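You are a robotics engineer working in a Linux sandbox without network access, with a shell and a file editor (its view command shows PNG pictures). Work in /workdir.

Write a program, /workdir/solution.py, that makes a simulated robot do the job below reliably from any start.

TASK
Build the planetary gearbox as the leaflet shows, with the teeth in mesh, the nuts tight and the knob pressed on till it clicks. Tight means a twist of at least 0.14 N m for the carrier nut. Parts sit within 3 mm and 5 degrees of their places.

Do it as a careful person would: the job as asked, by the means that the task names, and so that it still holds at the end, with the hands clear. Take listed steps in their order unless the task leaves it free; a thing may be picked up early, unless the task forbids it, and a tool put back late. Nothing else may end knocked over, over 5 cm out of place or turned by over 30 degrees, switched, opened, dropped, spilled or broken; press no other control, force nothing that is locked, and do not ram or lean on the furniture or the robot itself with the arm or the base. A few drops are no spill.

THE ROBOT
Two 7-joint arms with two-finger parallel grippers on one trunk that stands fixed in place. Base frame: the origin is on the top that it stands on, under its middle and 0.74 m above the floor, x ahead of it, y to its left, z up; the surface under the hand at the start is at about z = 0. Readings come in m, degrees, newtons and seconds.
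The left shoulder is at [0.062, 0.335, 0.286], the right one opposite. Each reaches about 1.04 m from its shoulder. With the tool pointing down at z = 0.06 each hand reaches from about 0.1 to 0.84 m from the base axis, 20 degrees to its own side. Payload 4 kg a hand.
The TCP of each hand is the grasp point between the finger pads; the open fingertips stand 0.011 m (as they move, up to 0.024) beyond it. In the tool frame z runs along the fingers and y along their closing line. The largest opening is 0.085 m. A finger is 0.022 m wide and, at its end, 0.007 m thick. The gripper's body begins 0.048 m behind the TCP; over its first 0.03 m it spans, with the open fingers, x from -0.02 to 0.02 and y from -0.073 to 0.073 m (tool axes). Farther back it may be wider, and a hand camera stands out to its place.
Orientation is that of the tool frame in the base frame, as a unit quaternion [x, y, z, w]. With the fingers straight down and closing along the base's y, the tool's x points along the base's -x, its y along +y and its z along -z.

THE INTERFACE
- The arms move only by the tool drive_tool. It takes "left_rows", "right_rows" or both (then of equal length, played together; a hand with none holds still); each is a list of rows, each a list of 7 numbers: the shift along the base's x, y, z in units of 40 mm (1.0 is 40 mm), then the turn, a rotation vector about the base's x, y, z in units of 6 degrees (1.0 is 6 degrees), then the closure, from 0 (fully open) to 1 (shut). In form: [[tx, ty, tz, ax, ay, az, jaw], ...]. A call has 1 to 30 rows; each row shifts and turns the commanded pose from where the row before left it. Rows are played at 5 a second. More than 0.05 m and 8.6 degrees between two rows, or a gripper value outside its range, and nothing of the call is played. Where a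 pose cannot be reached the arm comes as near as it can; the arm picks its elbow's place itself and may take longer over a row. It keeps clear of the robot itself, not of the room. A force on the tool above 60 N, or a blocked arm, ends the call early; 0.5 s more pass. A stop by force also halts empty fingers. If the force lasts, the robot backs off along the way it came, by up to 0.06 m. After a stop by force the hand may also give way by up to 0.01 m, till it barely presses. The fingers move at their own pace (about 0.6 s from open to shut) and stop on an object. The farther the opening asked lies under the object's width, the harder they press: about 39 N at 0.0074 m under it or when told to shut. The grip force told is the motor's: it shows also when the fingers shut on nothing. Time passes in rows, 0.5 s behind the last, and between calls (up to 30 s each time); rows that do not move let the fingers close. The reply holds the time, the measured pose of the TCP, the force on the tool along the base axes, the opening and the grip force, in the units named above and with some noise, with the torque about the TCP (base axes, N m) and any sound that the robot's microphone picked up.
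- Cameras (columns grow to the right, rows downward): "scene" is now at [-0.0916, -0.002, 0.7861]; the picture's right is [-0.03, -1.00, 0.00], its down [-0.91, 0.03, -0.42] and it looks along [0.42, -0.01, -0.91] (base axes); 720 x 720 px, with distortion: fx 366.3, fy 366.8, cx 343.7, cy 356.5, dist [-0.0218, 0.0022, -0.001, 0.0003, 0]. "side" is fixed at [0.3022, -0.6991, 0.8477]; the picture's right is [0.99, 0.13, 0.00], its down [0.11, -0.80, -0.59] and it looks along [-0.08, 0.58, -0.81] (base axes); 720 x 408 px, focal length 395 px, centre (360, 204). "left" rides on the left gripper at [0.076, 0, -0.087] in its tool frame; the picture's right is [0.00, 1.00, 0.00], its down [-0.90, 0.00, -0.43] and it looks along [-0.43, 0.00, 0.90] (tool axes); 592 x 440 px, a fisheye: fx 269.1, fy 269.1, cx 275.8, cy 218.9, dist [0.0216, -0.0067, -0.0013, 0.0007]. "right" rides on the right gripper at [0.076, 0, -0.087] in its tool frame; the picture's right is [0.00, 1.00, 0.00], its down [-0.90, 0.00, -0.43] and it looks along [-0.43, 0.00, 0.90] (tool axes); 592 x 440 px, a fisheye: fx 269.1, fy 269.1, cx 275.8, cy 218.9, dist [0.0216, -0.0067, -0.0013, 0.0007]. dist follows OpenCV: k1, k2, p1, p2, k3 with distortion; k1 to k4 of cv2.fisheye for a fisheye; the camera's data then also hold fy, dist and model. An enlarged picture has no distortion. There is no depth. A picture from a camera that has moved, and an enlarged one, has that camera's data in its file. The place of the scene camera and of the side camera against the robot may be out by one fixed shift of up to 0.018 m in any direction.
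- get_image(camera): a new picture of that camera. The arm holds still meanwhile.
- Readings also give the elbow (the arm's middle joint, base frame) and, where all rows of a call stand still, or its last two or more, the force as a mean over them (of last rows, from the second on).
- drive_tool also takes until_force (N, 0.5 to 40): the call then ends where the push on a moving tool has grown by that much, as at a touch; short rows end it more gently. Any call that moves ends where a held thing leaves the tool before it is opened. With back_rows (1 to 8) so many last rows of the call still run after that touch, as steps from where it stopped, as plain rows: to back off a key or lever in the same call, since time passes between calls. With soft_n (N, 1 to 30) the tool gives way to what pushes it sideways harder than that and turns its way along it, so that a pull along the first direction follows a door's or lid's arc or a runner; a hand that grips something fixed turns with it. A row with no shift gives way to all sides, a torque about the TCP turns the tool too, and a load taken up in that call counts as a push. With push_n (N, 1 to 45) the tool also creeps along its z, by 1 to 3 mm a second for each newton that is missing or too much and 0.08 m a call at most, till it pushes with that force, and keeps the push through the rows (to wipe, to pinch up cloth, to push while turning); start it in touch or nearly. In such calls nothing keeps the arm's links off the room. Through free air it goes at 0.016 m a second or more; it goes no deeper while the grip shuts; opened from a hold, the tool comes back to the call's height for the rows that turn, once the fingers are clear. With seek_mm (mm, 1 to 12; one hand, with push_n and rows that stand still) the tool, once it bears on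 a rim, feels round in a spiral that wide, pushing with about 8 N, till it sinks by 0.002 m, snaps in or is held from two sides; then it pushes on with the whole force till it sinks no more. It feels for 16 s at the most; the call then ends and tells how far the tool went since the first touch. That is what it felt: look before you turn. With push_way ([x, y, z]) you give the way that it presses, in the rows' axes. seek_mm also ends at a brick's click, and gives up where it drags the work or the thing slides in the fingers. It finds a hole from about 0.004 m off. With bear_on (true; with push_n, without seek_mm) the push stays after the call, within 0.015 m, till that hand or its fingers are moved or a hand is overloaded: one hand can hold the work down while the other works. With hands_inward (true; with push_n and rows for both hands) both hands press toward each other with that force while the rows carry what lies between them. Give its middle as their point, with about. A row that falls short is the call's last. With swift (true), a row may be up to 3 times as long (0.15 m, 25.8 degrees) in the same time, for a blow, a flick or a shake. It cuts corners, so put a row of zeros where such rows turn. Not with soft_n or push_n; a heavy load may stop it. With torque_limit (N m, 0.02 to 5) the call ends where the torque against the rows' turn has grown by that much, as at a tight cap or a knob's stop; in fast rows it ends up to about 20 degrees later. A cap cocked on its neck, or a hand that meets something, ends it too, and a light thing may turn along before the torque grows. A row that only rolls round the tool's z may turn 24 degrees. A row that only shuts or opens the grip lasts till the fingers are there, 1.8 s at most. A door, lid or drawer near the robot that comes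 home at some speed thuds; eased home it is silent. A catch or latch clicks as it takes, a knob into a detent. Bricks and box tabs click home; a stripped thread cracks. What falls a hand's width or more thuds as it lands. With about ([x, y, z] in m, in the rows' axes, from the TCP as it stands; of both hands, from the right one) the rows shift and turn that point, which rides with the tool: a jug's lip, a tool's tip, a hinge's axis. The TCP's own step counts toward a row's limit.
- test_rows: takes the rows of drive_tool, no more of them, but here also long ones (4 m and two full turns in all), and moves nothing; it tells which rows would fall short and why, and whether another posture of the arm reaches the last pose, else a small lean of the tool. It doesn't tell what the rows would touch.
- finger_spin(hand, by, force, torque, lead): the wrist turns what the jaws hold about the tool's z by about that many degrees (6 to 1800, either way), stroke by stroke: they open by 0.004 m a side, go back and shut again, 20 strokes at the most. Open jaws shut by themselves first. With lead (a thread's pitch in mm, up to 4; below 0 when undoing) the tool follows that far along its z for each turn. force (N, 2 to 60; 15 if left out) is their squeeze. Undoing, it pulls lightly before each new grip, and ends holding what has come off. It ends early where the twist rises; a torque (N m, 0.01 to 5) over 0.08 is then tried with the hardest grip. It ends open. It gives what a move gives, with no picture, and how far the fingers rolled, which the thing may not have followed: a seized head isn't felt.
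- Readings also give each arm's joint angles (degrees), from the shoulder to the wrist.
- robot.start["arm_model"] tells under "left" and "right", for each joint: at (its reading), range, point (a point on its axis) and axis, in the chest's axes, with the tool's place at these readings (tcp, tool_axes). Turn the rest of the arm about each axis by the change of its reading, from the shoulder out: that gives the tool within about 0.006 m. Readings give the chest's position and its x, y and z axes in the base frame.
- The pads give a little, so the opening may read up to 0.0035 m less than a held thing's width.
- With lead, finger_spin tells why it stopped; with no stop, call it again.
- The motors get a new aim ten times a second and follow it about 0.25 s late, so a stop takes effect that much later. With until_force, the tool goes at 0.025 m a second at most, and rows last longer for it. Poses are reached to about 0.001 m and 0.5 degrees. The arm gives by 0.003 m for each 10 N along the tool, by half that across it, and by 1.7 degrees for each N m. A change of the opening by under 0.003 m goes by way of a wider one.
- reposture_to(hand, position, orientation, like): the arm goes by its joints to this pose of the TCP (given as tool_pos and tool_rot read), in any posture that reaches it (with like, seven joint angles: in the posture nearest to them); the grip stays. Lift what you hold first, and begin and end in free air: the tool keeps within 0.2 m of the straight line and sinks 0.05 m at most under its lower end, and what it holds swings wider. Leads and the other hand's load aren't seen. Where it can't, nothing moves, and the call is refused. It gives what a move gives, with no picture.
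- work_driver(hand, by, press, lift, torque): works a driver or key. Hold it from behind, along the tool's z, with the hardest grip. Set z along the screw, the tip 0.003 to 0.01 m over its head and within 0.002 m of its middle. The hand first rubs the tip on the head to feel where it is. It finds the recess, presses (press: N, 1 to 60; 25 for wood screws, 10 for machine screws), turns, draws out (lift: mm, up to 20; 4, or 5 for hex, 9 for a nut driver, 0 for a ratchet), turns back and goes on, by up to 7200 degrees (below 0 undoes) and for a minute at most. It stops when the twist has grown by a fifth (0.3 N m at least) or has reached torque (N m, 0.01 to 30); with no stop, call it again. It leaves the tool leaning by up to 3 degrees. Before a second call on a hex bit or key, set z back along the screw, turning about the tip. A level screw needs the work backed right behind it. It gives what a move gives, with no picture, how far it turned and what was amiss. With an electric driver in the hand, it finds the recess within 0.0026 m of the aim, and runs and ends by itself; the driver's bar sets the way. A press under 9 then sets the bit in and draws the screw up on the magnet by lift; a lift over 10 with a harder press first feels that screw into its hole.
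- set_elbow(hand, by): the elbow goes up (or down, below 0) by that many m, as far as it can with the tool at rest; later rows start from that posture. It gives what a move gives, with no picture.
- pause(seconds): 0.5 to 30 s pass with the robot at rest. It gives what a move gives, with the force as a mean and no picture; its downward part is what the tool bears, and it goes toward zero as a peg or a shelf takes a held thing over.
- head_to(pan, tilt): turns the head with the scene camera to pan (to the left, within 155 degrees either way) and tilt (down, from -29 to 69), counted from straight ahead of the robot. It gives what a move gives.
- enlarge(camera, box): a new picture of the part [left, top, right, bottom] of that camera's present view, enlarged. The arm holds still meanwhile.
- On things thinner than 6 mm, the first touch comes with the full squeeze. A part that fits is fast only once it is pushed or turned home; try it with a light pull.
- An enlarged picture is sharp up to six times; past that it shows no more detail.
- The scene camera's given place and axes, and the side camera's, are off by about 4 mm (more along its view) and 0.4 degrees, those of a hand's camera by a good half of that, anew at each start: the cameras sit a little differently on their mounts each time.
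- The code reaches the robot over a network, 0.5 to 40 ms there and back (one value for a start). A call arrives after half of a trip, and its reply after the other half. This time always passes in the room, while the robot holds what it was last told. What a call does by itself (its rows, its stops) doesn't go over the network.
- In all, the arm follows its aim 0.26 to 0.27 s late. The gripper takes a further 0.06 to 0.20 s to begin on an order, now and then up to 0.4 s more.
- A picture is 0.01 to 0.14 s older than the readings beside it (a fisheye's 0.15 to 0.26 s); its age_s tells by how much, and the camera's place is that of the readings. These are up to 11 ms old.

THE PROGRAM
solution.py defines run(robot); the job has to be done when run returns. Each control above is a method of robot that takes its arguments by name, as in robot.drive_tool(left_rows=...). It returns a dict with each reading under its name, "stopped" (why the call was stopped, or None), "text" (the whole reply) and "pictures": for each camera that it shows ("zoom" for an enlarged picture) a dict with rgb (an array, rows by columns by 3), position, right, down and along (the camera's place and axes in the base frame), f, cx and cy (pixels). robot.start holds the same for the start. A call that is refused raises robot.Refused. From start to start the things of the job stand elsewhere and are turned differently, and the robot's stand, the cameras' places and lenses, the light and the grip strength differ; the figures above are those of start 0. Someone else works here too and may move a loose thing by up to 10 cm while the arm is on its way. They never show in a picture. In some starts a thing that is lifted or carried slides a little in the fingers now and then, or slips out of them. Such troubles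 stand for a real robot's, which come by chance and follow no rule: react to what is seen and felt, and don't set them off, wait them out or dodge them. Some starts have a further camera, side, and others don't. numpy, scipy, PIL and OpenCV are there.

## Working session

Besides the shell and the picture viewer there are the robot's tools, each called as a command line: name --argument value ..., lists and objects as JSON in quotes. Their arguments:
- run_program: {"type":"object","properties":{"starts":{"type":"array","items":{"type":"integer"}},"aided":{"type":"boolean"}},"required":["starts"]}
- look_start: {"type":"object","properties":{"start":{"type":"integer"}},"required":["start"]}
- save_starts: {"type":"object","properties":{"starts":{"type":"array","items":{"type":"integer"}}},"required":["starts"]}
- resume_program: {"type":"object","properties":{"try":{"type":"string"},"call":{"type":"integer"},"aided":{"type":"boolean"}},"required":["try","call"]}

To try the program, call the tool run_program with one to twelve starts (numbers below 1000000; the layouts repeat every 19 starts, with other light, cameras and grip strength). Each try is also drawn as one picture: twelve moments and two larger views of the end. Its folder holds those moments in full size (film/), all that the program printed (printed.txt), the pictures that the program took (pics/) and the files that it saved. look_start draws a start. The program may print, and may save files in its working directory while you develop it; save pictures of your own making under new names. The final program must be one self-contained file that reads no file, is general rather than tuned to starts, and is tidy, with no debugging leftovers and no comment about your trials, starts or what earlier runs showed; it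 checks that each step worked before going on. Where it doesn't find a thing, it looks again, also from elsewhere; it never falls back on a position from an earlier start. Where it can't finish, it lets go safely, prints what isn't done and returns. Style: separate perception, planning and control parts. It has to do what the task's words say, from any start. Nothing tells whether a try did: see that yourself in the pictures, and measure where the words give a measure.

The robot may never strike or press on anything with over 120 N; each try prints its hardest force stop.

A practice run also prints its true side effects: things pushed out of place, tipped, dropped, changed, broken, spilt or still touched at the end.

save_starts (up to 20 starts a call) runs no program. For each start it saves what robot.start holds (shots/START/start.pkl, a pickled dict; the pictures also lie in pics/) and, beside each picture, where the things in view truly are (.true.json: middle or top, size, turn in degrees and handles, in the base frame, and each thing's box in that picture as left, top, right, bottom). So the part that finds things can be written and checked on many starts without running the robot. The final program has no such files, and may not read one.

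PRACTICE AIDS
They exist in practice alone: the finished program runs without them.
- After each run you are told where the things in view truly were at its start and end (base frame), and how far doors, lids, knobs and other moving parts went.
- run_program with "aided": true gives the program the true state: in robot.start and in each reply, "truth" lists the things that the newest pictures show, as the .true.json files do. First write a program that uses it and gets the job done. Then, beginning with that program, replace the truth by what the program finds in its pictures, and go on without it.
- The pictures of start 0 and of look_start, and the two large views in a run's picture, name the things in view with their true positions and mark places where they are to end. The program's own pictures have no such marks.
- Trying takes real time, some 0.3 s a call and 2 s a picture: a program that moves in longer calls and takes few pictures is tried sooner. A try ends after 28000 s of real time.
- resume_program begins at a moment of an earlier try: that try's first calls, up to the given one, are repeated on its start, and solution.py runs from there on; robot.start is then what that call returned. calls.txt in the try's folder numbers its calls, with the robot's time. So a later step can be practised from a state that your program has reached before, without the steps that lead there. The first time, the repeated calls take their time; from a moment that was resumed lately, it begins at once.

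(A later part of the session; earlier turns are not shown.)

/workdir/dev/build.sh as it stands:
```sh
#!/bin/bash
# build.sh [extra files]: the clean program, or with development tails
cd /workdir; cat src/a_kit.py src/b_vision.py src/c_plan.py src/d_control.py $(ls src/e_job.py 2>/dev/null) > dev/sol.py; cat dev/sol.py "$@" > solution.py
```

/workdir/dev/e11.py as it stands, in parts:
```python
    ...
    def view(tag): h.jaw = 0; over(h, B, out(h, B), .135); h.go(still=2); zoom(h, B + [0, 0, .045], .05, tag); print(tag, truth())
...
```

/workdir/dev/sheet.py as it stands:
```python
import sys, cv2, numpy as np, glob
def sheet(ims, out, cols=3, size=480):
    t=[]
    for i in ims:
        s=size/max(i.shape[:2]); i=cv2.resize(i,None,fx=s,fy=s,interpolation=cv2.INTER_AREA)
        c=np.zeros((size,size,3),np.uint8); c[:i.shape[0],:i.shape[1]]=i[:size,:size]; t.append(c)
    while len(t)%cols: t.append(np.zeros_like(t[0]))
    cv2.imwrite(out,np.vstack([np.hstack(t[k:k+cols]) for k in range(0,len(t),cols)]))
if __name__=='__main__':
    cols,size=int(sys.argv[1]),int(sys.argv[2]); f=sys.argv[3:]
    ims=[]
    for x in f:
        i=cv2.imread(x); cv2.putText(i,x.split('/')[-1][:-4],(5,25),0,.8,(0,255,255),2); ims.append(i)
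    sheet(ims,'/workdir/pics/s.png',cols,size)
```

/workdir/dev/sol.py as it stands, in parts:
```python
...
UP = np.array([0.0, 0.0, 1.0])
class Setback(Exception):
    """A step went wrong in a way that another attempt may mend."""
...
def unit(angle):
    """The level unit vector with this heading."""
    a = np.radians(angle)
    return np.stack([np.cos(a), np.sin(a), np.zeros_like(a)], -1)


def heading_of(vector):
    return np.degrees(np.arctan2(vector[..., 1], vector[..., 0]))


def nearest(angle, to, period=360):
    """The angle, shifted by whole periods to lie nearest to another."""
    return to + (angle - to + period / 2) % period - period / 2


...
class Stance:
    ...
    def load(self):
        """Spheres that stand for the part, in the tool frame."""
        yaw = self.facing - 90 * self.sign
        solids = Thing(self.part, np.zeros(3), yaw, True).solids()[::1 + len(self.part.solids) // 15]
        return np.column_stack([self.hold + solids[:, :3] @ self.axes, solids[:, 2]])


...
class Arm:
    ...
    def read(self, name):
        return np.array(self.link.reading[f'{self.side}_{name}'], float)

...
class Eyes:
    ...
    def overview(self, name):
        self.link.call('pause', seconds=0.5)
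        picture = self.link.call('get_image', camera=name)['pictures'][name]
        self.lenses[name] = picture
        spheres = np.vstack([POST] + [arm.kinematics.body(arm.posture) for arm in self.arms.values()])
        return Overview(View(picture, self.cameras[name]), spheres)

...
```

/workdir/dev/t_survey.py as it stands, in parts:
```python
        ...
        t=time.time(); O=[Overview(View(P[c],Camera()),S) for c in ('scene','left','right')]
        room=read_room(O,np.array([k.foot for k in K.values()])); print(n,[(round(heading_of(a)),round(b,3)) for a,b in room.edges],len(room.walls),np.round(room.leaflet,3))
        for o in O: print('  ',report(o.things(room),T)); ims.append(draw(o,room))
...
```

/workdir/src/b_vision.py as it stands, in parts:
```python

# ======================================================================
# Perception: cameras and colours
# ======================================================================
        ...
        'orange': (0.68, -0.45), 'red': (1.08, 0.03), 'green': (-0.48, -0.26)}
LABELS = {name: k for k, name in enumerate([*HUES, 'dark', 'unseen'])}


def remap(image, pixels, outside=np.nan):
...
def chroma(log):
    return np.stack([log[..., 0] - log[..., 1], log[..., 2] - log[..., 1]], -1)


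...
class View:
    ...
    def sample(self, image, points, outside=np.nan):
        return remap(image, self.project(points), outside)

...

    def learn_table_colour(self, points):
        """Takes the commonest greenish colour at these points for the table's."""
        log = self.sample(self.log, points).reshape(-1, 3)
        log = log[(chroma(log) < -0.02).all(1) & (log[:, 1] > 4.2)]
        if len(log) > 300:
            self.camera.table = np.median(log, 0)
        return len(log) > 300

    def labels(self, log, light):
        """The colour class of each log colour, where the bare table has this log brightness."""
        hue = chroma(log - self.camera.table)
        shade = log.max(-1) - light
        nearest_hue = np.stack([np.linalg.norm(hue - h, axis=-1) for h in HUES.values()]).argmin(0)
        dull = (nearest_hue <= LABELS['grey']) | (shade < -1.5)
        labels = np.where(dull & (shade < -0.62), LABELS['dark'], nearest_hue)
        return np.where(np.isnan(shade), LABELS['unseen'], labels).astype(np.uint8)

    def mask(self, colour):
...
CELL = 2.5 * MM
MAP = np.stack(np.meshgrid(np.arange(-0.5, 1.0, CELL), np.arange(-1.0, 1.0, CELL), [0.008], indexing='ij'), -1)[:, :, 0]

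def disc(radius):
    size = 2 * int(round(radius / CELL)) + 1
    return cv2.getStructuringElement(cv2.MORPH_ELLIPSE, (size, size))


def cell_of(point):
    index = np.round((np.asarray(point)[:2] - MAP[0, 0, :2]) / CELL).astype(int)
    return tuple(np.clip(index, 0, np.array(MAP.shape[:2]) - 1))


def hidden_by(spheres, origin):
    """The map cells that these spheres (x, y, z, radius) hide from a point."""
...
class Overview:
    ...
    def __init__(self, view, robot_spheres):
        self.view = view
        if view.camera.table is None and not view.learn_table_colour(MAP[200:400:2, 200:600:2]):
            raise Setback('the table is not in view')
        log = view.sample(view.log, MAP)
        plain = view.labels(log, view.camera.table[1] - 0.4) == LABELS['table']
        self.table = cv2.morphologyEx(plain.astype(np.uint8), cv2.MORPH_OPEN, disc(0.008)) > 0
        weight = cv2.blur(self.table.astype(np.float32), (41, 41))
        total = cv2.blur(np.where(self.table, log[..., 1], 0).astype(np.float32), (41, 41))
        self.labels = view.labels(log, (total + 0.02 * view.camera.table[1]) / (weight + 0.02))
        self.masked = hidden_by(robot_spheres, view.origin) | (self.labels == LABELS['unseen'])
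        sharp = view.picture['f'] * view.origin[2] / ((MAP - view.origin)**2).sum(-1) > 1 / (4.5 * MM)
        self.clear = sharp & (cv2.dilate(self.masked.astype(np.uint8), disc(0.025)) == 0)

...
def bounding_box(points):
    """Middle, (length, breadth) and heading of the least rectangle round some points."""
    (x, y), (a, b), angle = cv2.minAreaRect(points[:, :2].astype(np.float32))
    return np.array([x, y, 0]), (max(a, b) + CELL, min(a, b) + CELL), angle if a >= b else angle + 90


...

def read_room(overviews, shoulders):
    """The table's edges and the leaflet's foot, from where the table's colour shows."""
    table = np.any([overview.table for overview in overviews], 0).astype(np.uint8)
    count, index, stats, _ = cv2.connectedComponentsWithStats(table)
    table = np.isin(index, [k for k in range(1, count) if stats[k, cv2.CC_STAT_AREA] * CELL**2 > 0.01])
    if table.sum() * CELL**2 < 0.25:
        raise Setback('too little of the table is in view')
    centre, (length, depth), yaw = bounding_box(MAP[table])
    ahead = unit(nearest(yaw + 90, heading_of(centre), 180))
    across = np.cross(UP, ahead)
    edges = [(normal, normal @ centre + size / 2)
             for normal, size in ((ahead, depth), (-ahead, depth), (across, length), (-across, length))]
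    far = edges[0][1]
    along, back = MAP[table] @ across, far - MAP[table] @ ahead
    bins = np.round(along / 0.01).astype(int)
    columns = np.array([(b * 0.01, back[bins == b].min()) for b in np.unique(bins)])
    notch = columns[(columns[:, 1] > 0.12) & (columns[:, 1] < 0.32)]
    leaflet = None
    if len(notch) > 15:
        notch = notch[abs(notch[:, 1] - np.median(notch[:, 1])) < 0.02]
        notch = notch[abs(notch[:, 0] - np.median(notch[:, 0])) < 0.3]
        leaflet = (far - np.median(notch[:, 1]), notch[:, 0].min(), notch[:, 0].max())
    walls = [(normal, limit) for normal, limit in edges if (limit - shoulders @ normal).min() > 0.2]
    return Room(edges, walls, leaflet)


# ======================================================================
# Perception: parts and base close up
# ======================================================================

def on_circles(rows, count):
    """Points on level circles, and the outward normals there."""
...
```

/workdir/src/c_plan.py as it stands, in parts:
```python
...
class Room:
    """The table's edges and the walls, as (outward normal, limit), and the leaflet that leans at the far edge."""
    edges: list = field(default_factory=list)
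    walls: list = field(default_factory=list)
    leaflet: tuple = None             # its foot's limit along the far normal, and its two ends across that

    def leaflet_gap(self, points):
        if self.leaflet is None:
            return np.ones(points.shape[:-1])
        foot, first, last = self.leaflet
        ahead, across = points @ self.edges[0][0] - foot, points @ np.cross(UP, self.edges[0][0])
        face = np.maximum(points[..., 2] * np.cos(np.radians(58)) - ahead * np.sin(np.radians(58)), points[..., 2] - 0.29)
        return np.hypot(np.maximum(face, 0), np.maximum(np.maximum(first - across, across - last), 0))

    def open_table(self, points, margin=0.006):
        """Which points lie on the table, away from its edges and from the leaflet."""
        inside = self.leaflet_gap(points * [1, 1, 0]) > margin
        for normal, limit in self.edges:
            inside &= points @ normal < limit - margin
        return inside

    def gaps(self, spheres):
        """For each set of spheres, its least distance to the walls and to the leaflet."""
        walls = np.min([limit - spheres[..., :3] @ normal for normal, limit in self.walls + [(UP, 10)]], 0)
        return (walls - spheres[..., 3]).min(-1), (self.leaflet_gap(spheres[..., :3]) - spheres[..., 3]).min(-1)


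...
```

View /workdir/pics/s.png

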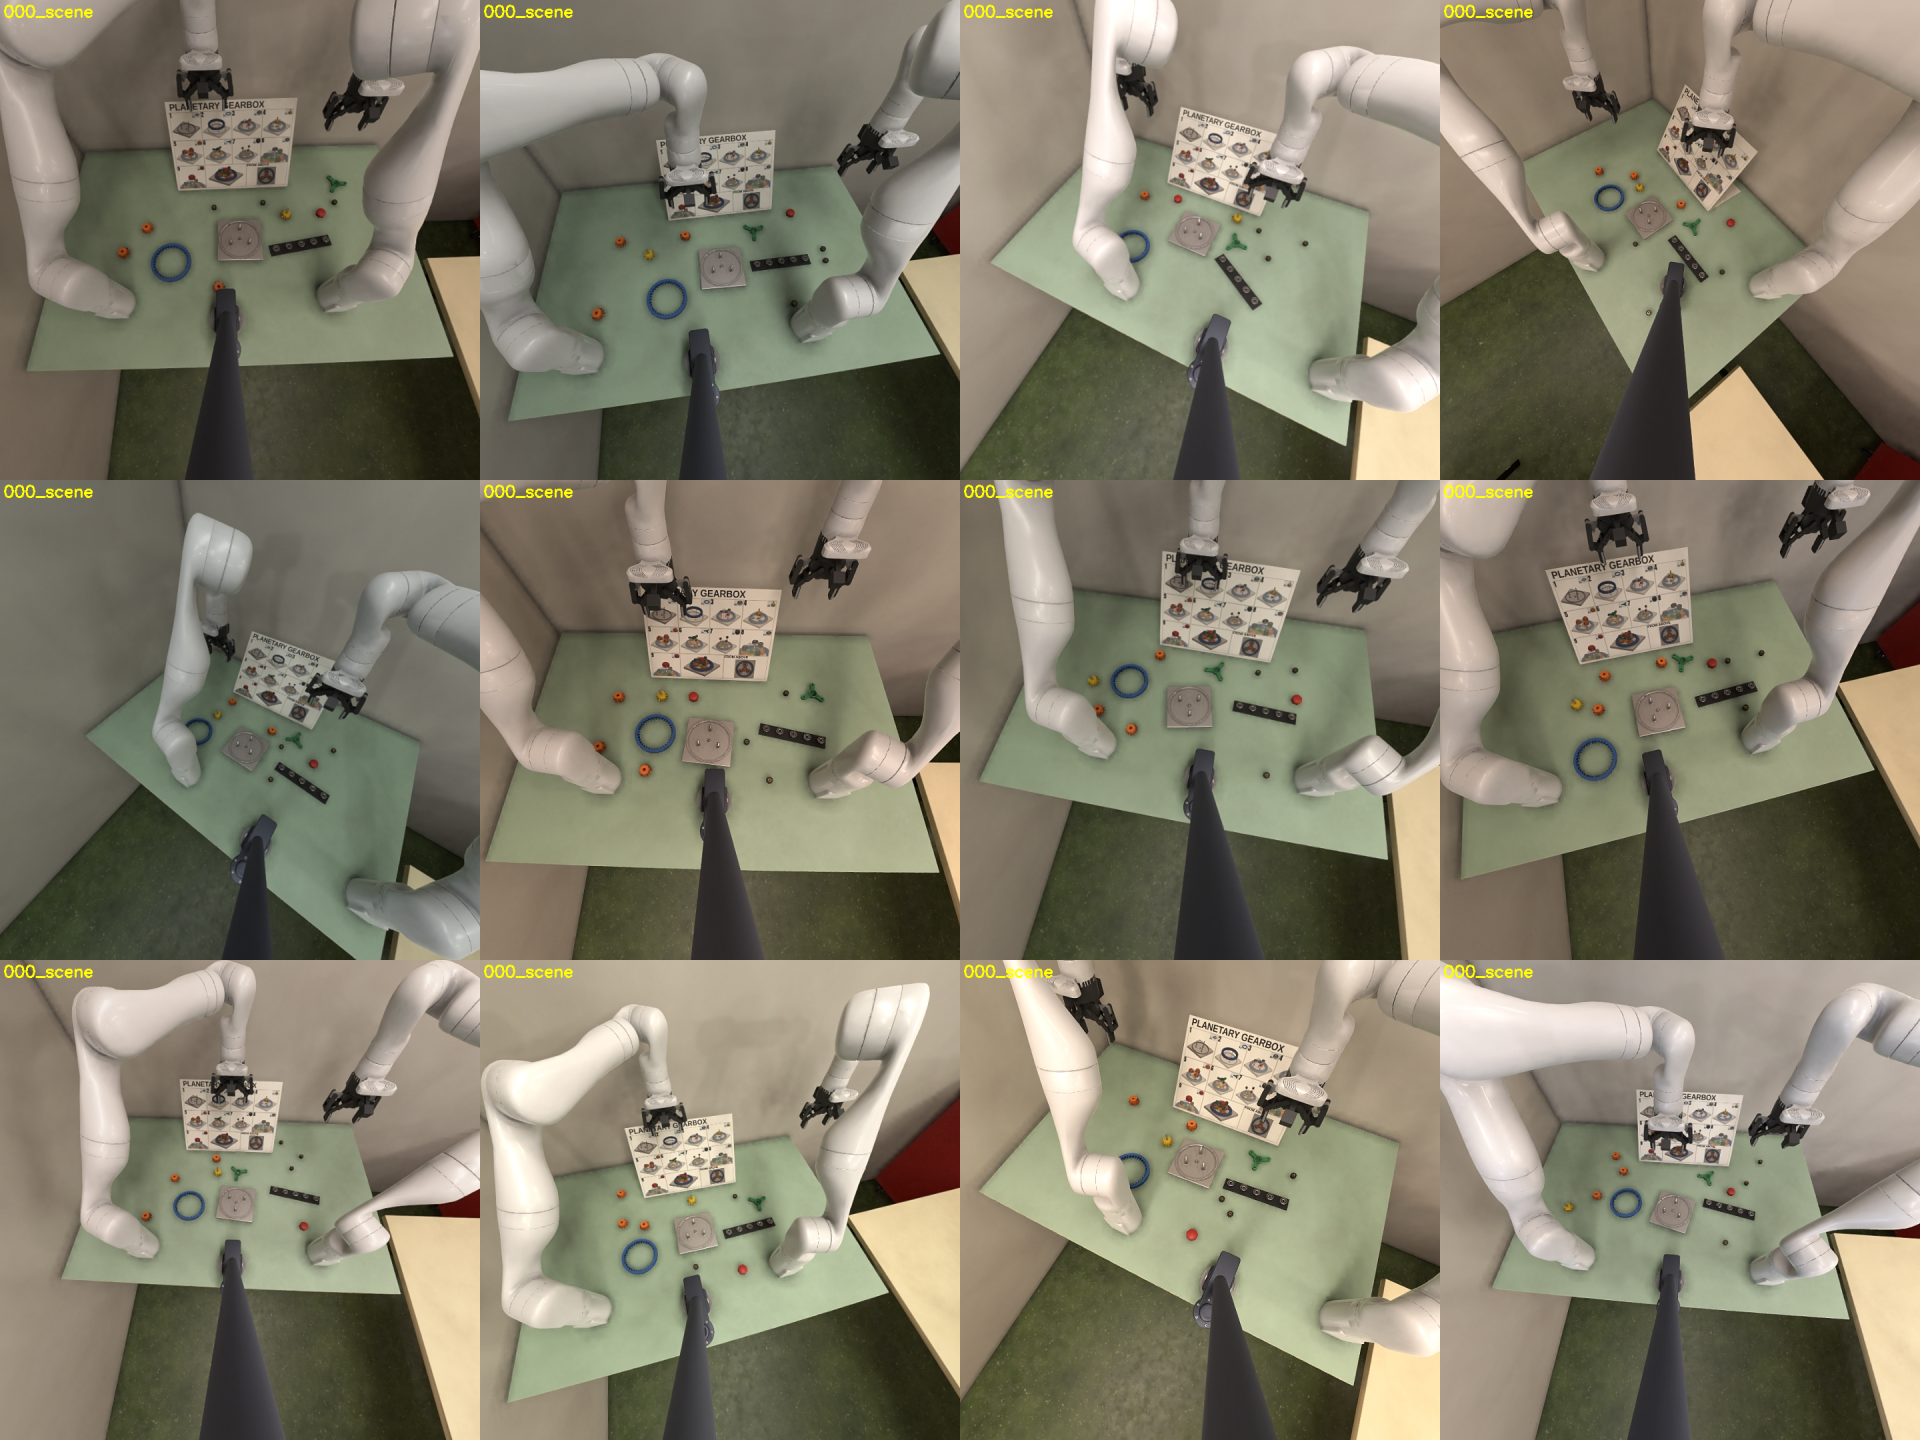

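```bash
cd /workdir; python3 - <<'E'
import pickle, sys, cv2, numpy as np; sys.path.insert(0,'dev')
from sheet import sheet
ims=[]
for n in (4,5,9):
    P=pickle.load(open(f'runs/018_start{n}/survey.pkl','rb'))
    for c in ('scene','left','right'): ims.append(P[c]['rgb'][...,::-1].copy())
sheet(ims,'pics/s.png',3,600)
E
```

```text
(no output)
```

View /workdir/pics/s.png

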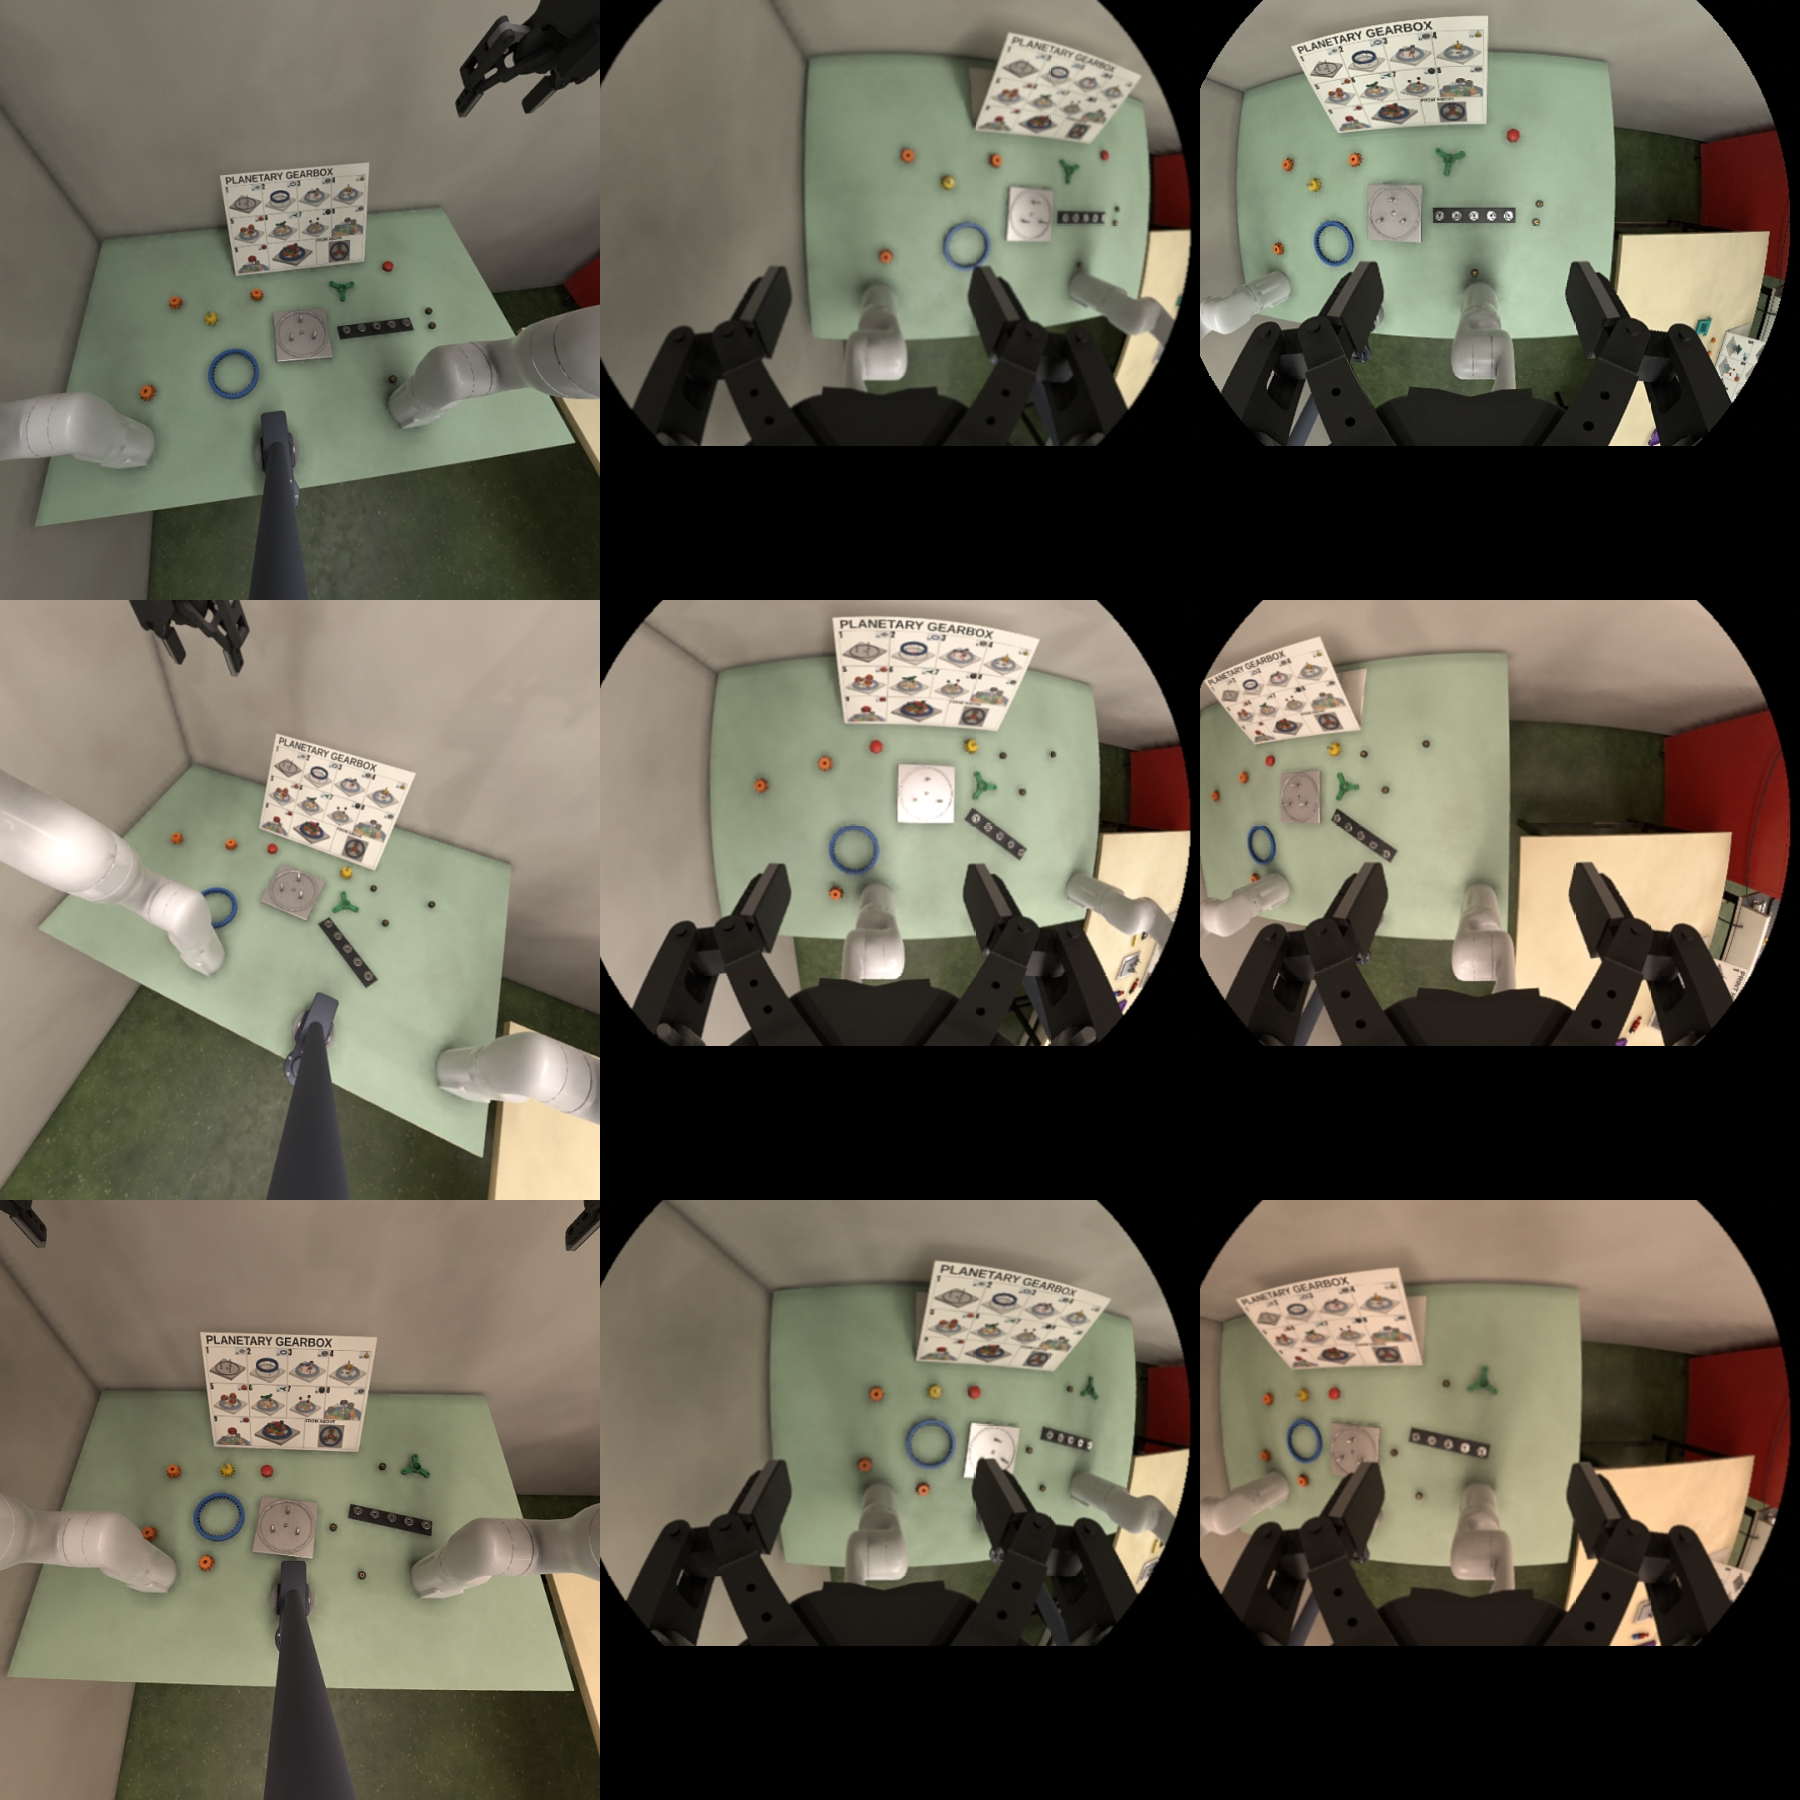

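```bash
cd /workdir; python3 - <<'E'
p='/workdir/src/b_vision.py'; s=open(p).read()
a=s.index("    def learn_table_colour"); b=s.index("    def labels(")
s=s[:a]+'''    def learn_table_colour(self, points):
        """Takes the commonest light colour at these points for the table's."""
        log = self.sample(self.log, points).reshape(-1, 3)
        log = log[log[:, 1] > 4.2]
        if len(log) < 300:
            raise Setback('the table is not in view')
        hue = chroma(log)
        alike = np.linalg.norm(hue[::len(hue) // 200, None] - hue, axis=-1) < 0.04
        self.camera.table = np.median(log[alike[alike.sum(1).argmax()]], 0)

'''+s[b:]
s=s.replace("""        labels = np.where(dull & (shade < -0.62), LABELS['dark'], nearest_hue)
        return np.where(np.isnan(shade), LABELS['unseen'], labels).astype(np.uint8)
""","""        cases = {'unseen': np.isnan(shade), 'grey': log.min(-1) > GLARE, 'dark': dull & (shade < -0.62)}
        return np.select(list(cases.values()), [LABELS[name] for name in cases], nearest_hue).astype(np.uint8)
""")
s=s.replace("""'dark', 'unseen'])}
""","""'dark', 'unseen'])}
GLARE = np.log(235)
""")
a=s.index("        if view.camera.table is None and not"); b=s.index("        sharp = ")
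s=s[:a]+'''        hidden = hidden_by(robot_spheres, view.origin)
        if view.camera.table is None:
            view.learn_table_colour(MAP[AHEAD][~hidden[AHEAD]])
        log = view.sample(view.log, MAP)
        tint = cv2.blur(log - view.camera.table.astype(np.float32), (3, 3))
        plain = (np.linalg.norm(chroma(tint), axis=-1) < 0.06) & (abs(tint[..., 1]) < 0.33) & ~hidden
        self.table = cv2.morphologyEx(plain.astype(np.uint8), cv2.MORPH_OPEN, disc(0.008)) > 0
        weight = cv2.blur(self.table.astype(np.float32), (41, 41))
        total = cv2.blur(np.where(self.table, log[..., 1], 0).astype(np.float32), (41, 41))
        self.labels = view.labels(log, (total + 0.02 * view.camera.table[1]) / (weight + 0.02))
        self.masked = hidden | (self.labels == LABELS['unseen'])
'''+s[b:]
s=s.replace("""

def disc(radius):""","""AHEAD = np.s_[240:380:2, 260:540:2]


def disc(radius):""")
a=s.index("def read_room"); b=s.index("# ======================================================================\n# Perception: parts and base close up")
s=s[:a]+'''def read_room(overviews, shoulders):
    """The table's edges and the leaflet's foot, from where the table's colour shows."""
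    table = np.any([overview.table for overview in overviews], 0).astype(np.uint8)
    _, index, stats, _ = cv2.connectedComponentsWithStats(table)
    table = index == 1 + stats[1:, cv2.CC_STAT_AREA].argmax()
    centre, (_, _), yaw = bounding_box(MAP[table])
    ahead = unit(nearest(yaw + 90, heading_of(centre), 180))
    across = np.cross(UP, ahead)
    edges = [(normal, (MAP[table] @ normal).max() + CELL) for normal in (ahead, -ahead, across, -across)]
    walls = [(normal, limit) for normal, limit in edges if (limit - shoulders @ normal).min() > 0.2]
    feet = []
    for place in np.arange(-edges[3][1] + 0.05, edges[2][1] - 0.05, 0.005):
        line = place * across + (edges[0][1] - np.arange(0.15, 0.36, CELL))[:, None] * ahead
        shows = [table[cell_of(point)] for point in line]
        if any(shows) and not shows[0]:
            feet.append(line[shows.index(True)] + 0.004 * ahead)
    return Room(edges, walls, longest_line(np.array(feet), heading_of(ahead)) if len(feet) > 30 else None)


def longest_line(points, heading):
    """Middle, normal and half length of the line, about square to a heading, that most of the points lie on."""
    normals = unit(heading + np.arange(-20, 20.1, 0.5))
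    depths = normals @ points.T
    near = abs(depths[:, :, None] - depths[:, None]) < 0.005
    turn, through = np.unravel_index(near.sum(-1).argmax(), depths.shape)
    normal, along = normals[turn], np.cross(UP, normals[turn])
    first, last = np.sort(points[near[turn, through]] @ along)[[0, -1]]
    return normal * depths[turn, through] + along * (first + last) / 2, normal, (last - first) / 2


'''+s[b:]
open(p,'w').write(s)
p='/workdir/src/c_plan.py'; s=open(p).read()
a=s.index("    leaflet: tuple = None"); b=s.index("    def open_table")
s=s[:a]+'''    leaflet: tuple = None             # the middle of its foot, the way it leans and half its width

    def leaflet_gap(self, points):
        if self.leaflet is None:
            return np.ones(points.shape[:-1])
        middle, back, half = self.leaflet
        slope = np.radians(58)
        face = np.maximum((points - middle) @ (UP * np.cos(slope) - back * np.sin(slope)), points[..., 2] - 0.29)
        return np.hypot(np.maximum(face, 0), np.maximum(abs((points - middle) @ np.cross(UP, back)) - half, 0))

'''+s[b:]
open(p,'w').write(s)
E
sed -i 's/len(room.walls),np.round(room.leaflet,3))/len(room.walls),room.leaflet and (np.round(room.leaflet[0],3),round(heading_of(room.leaflet[1]),1),round(room.leaflet[2],3)))/; s/(round(heading_of(a)),round(b,3))/(round(heading_of(a)),round(float(b),3))/' dev/t_survey.py
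dev/build.sh; python3 dev/t_survey.py
```

```text
4 [(0, 0.742), (-180, 0.074), (90, 0.528), (-90, 0.707)] 2 (array([ 0.525, -0.133,  0.   ]), np.float64(-0.2), np.float64(0.207))
    ring 13 sun  15 plan 13 plan 13 plan 14 carr 22/-0 knob 14 rack 15/0 base 11/-3 nut 12 nut 12
    ring 1 sun  4 plan 1 plan 1 plan 1 carr 13/-0 base 2/-3 FALSE-nut[0.72 0.1 ]
    ring 5 sun  5 plan 7 plan 8 carr 14/-0 knob 6 rack 5/0 base 3/-3 nut 7
2.8323755264282227
5 [(0, 0.745), (-180, 0.07), (90, 0.822), (-90, 0.41)] 2 (array([0.536, 0.21 , 0.   ]), np.float64(-1.0), np.float64(0.21))
    ring 13 sun  11 plan 16 plan 15 carr 4/-0 knob 13 rack 9/-0 base 13/-4 nut 10 nut 11 nut 9
    ring 2 sun  3 plan 1 plan 1 plan 0 carr 8/-0 knob 1 rack 6/-0 base 3/-4 nut 6 nut 3 nut 5 FALSE-nut[0.73 0.47]
    sun  4 carr 6/0 rack 4/-0 base 8/-4 nut 3 nut 4
2.7515625953674316
9 [(0, 0.65), (-180, 0.175), (90, 0.625), (-90, 0.61)] 4 (array([0.427, 0.025, 0.   ]), np.float64(-2.0), np.float64(0.21))
    ring 12 sun  12 plan 11 plan 11 carr 20/-0 knob 13 rack 15/-1 base 13/1 nut 13 nut 14 nut 14 FALSE-nut[0.63 0.28]
    ring 3 sun  3 plan 3 plan 2 plan 2 knob 3 base 3/1 nut 7 FALSE-nut[ 0.22 -0.24] nut 5
    ring 3 sun  2 plan 5 carr 10/0 knob 1 rack 2/-0 base 3/1
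3.1436822414398193
```

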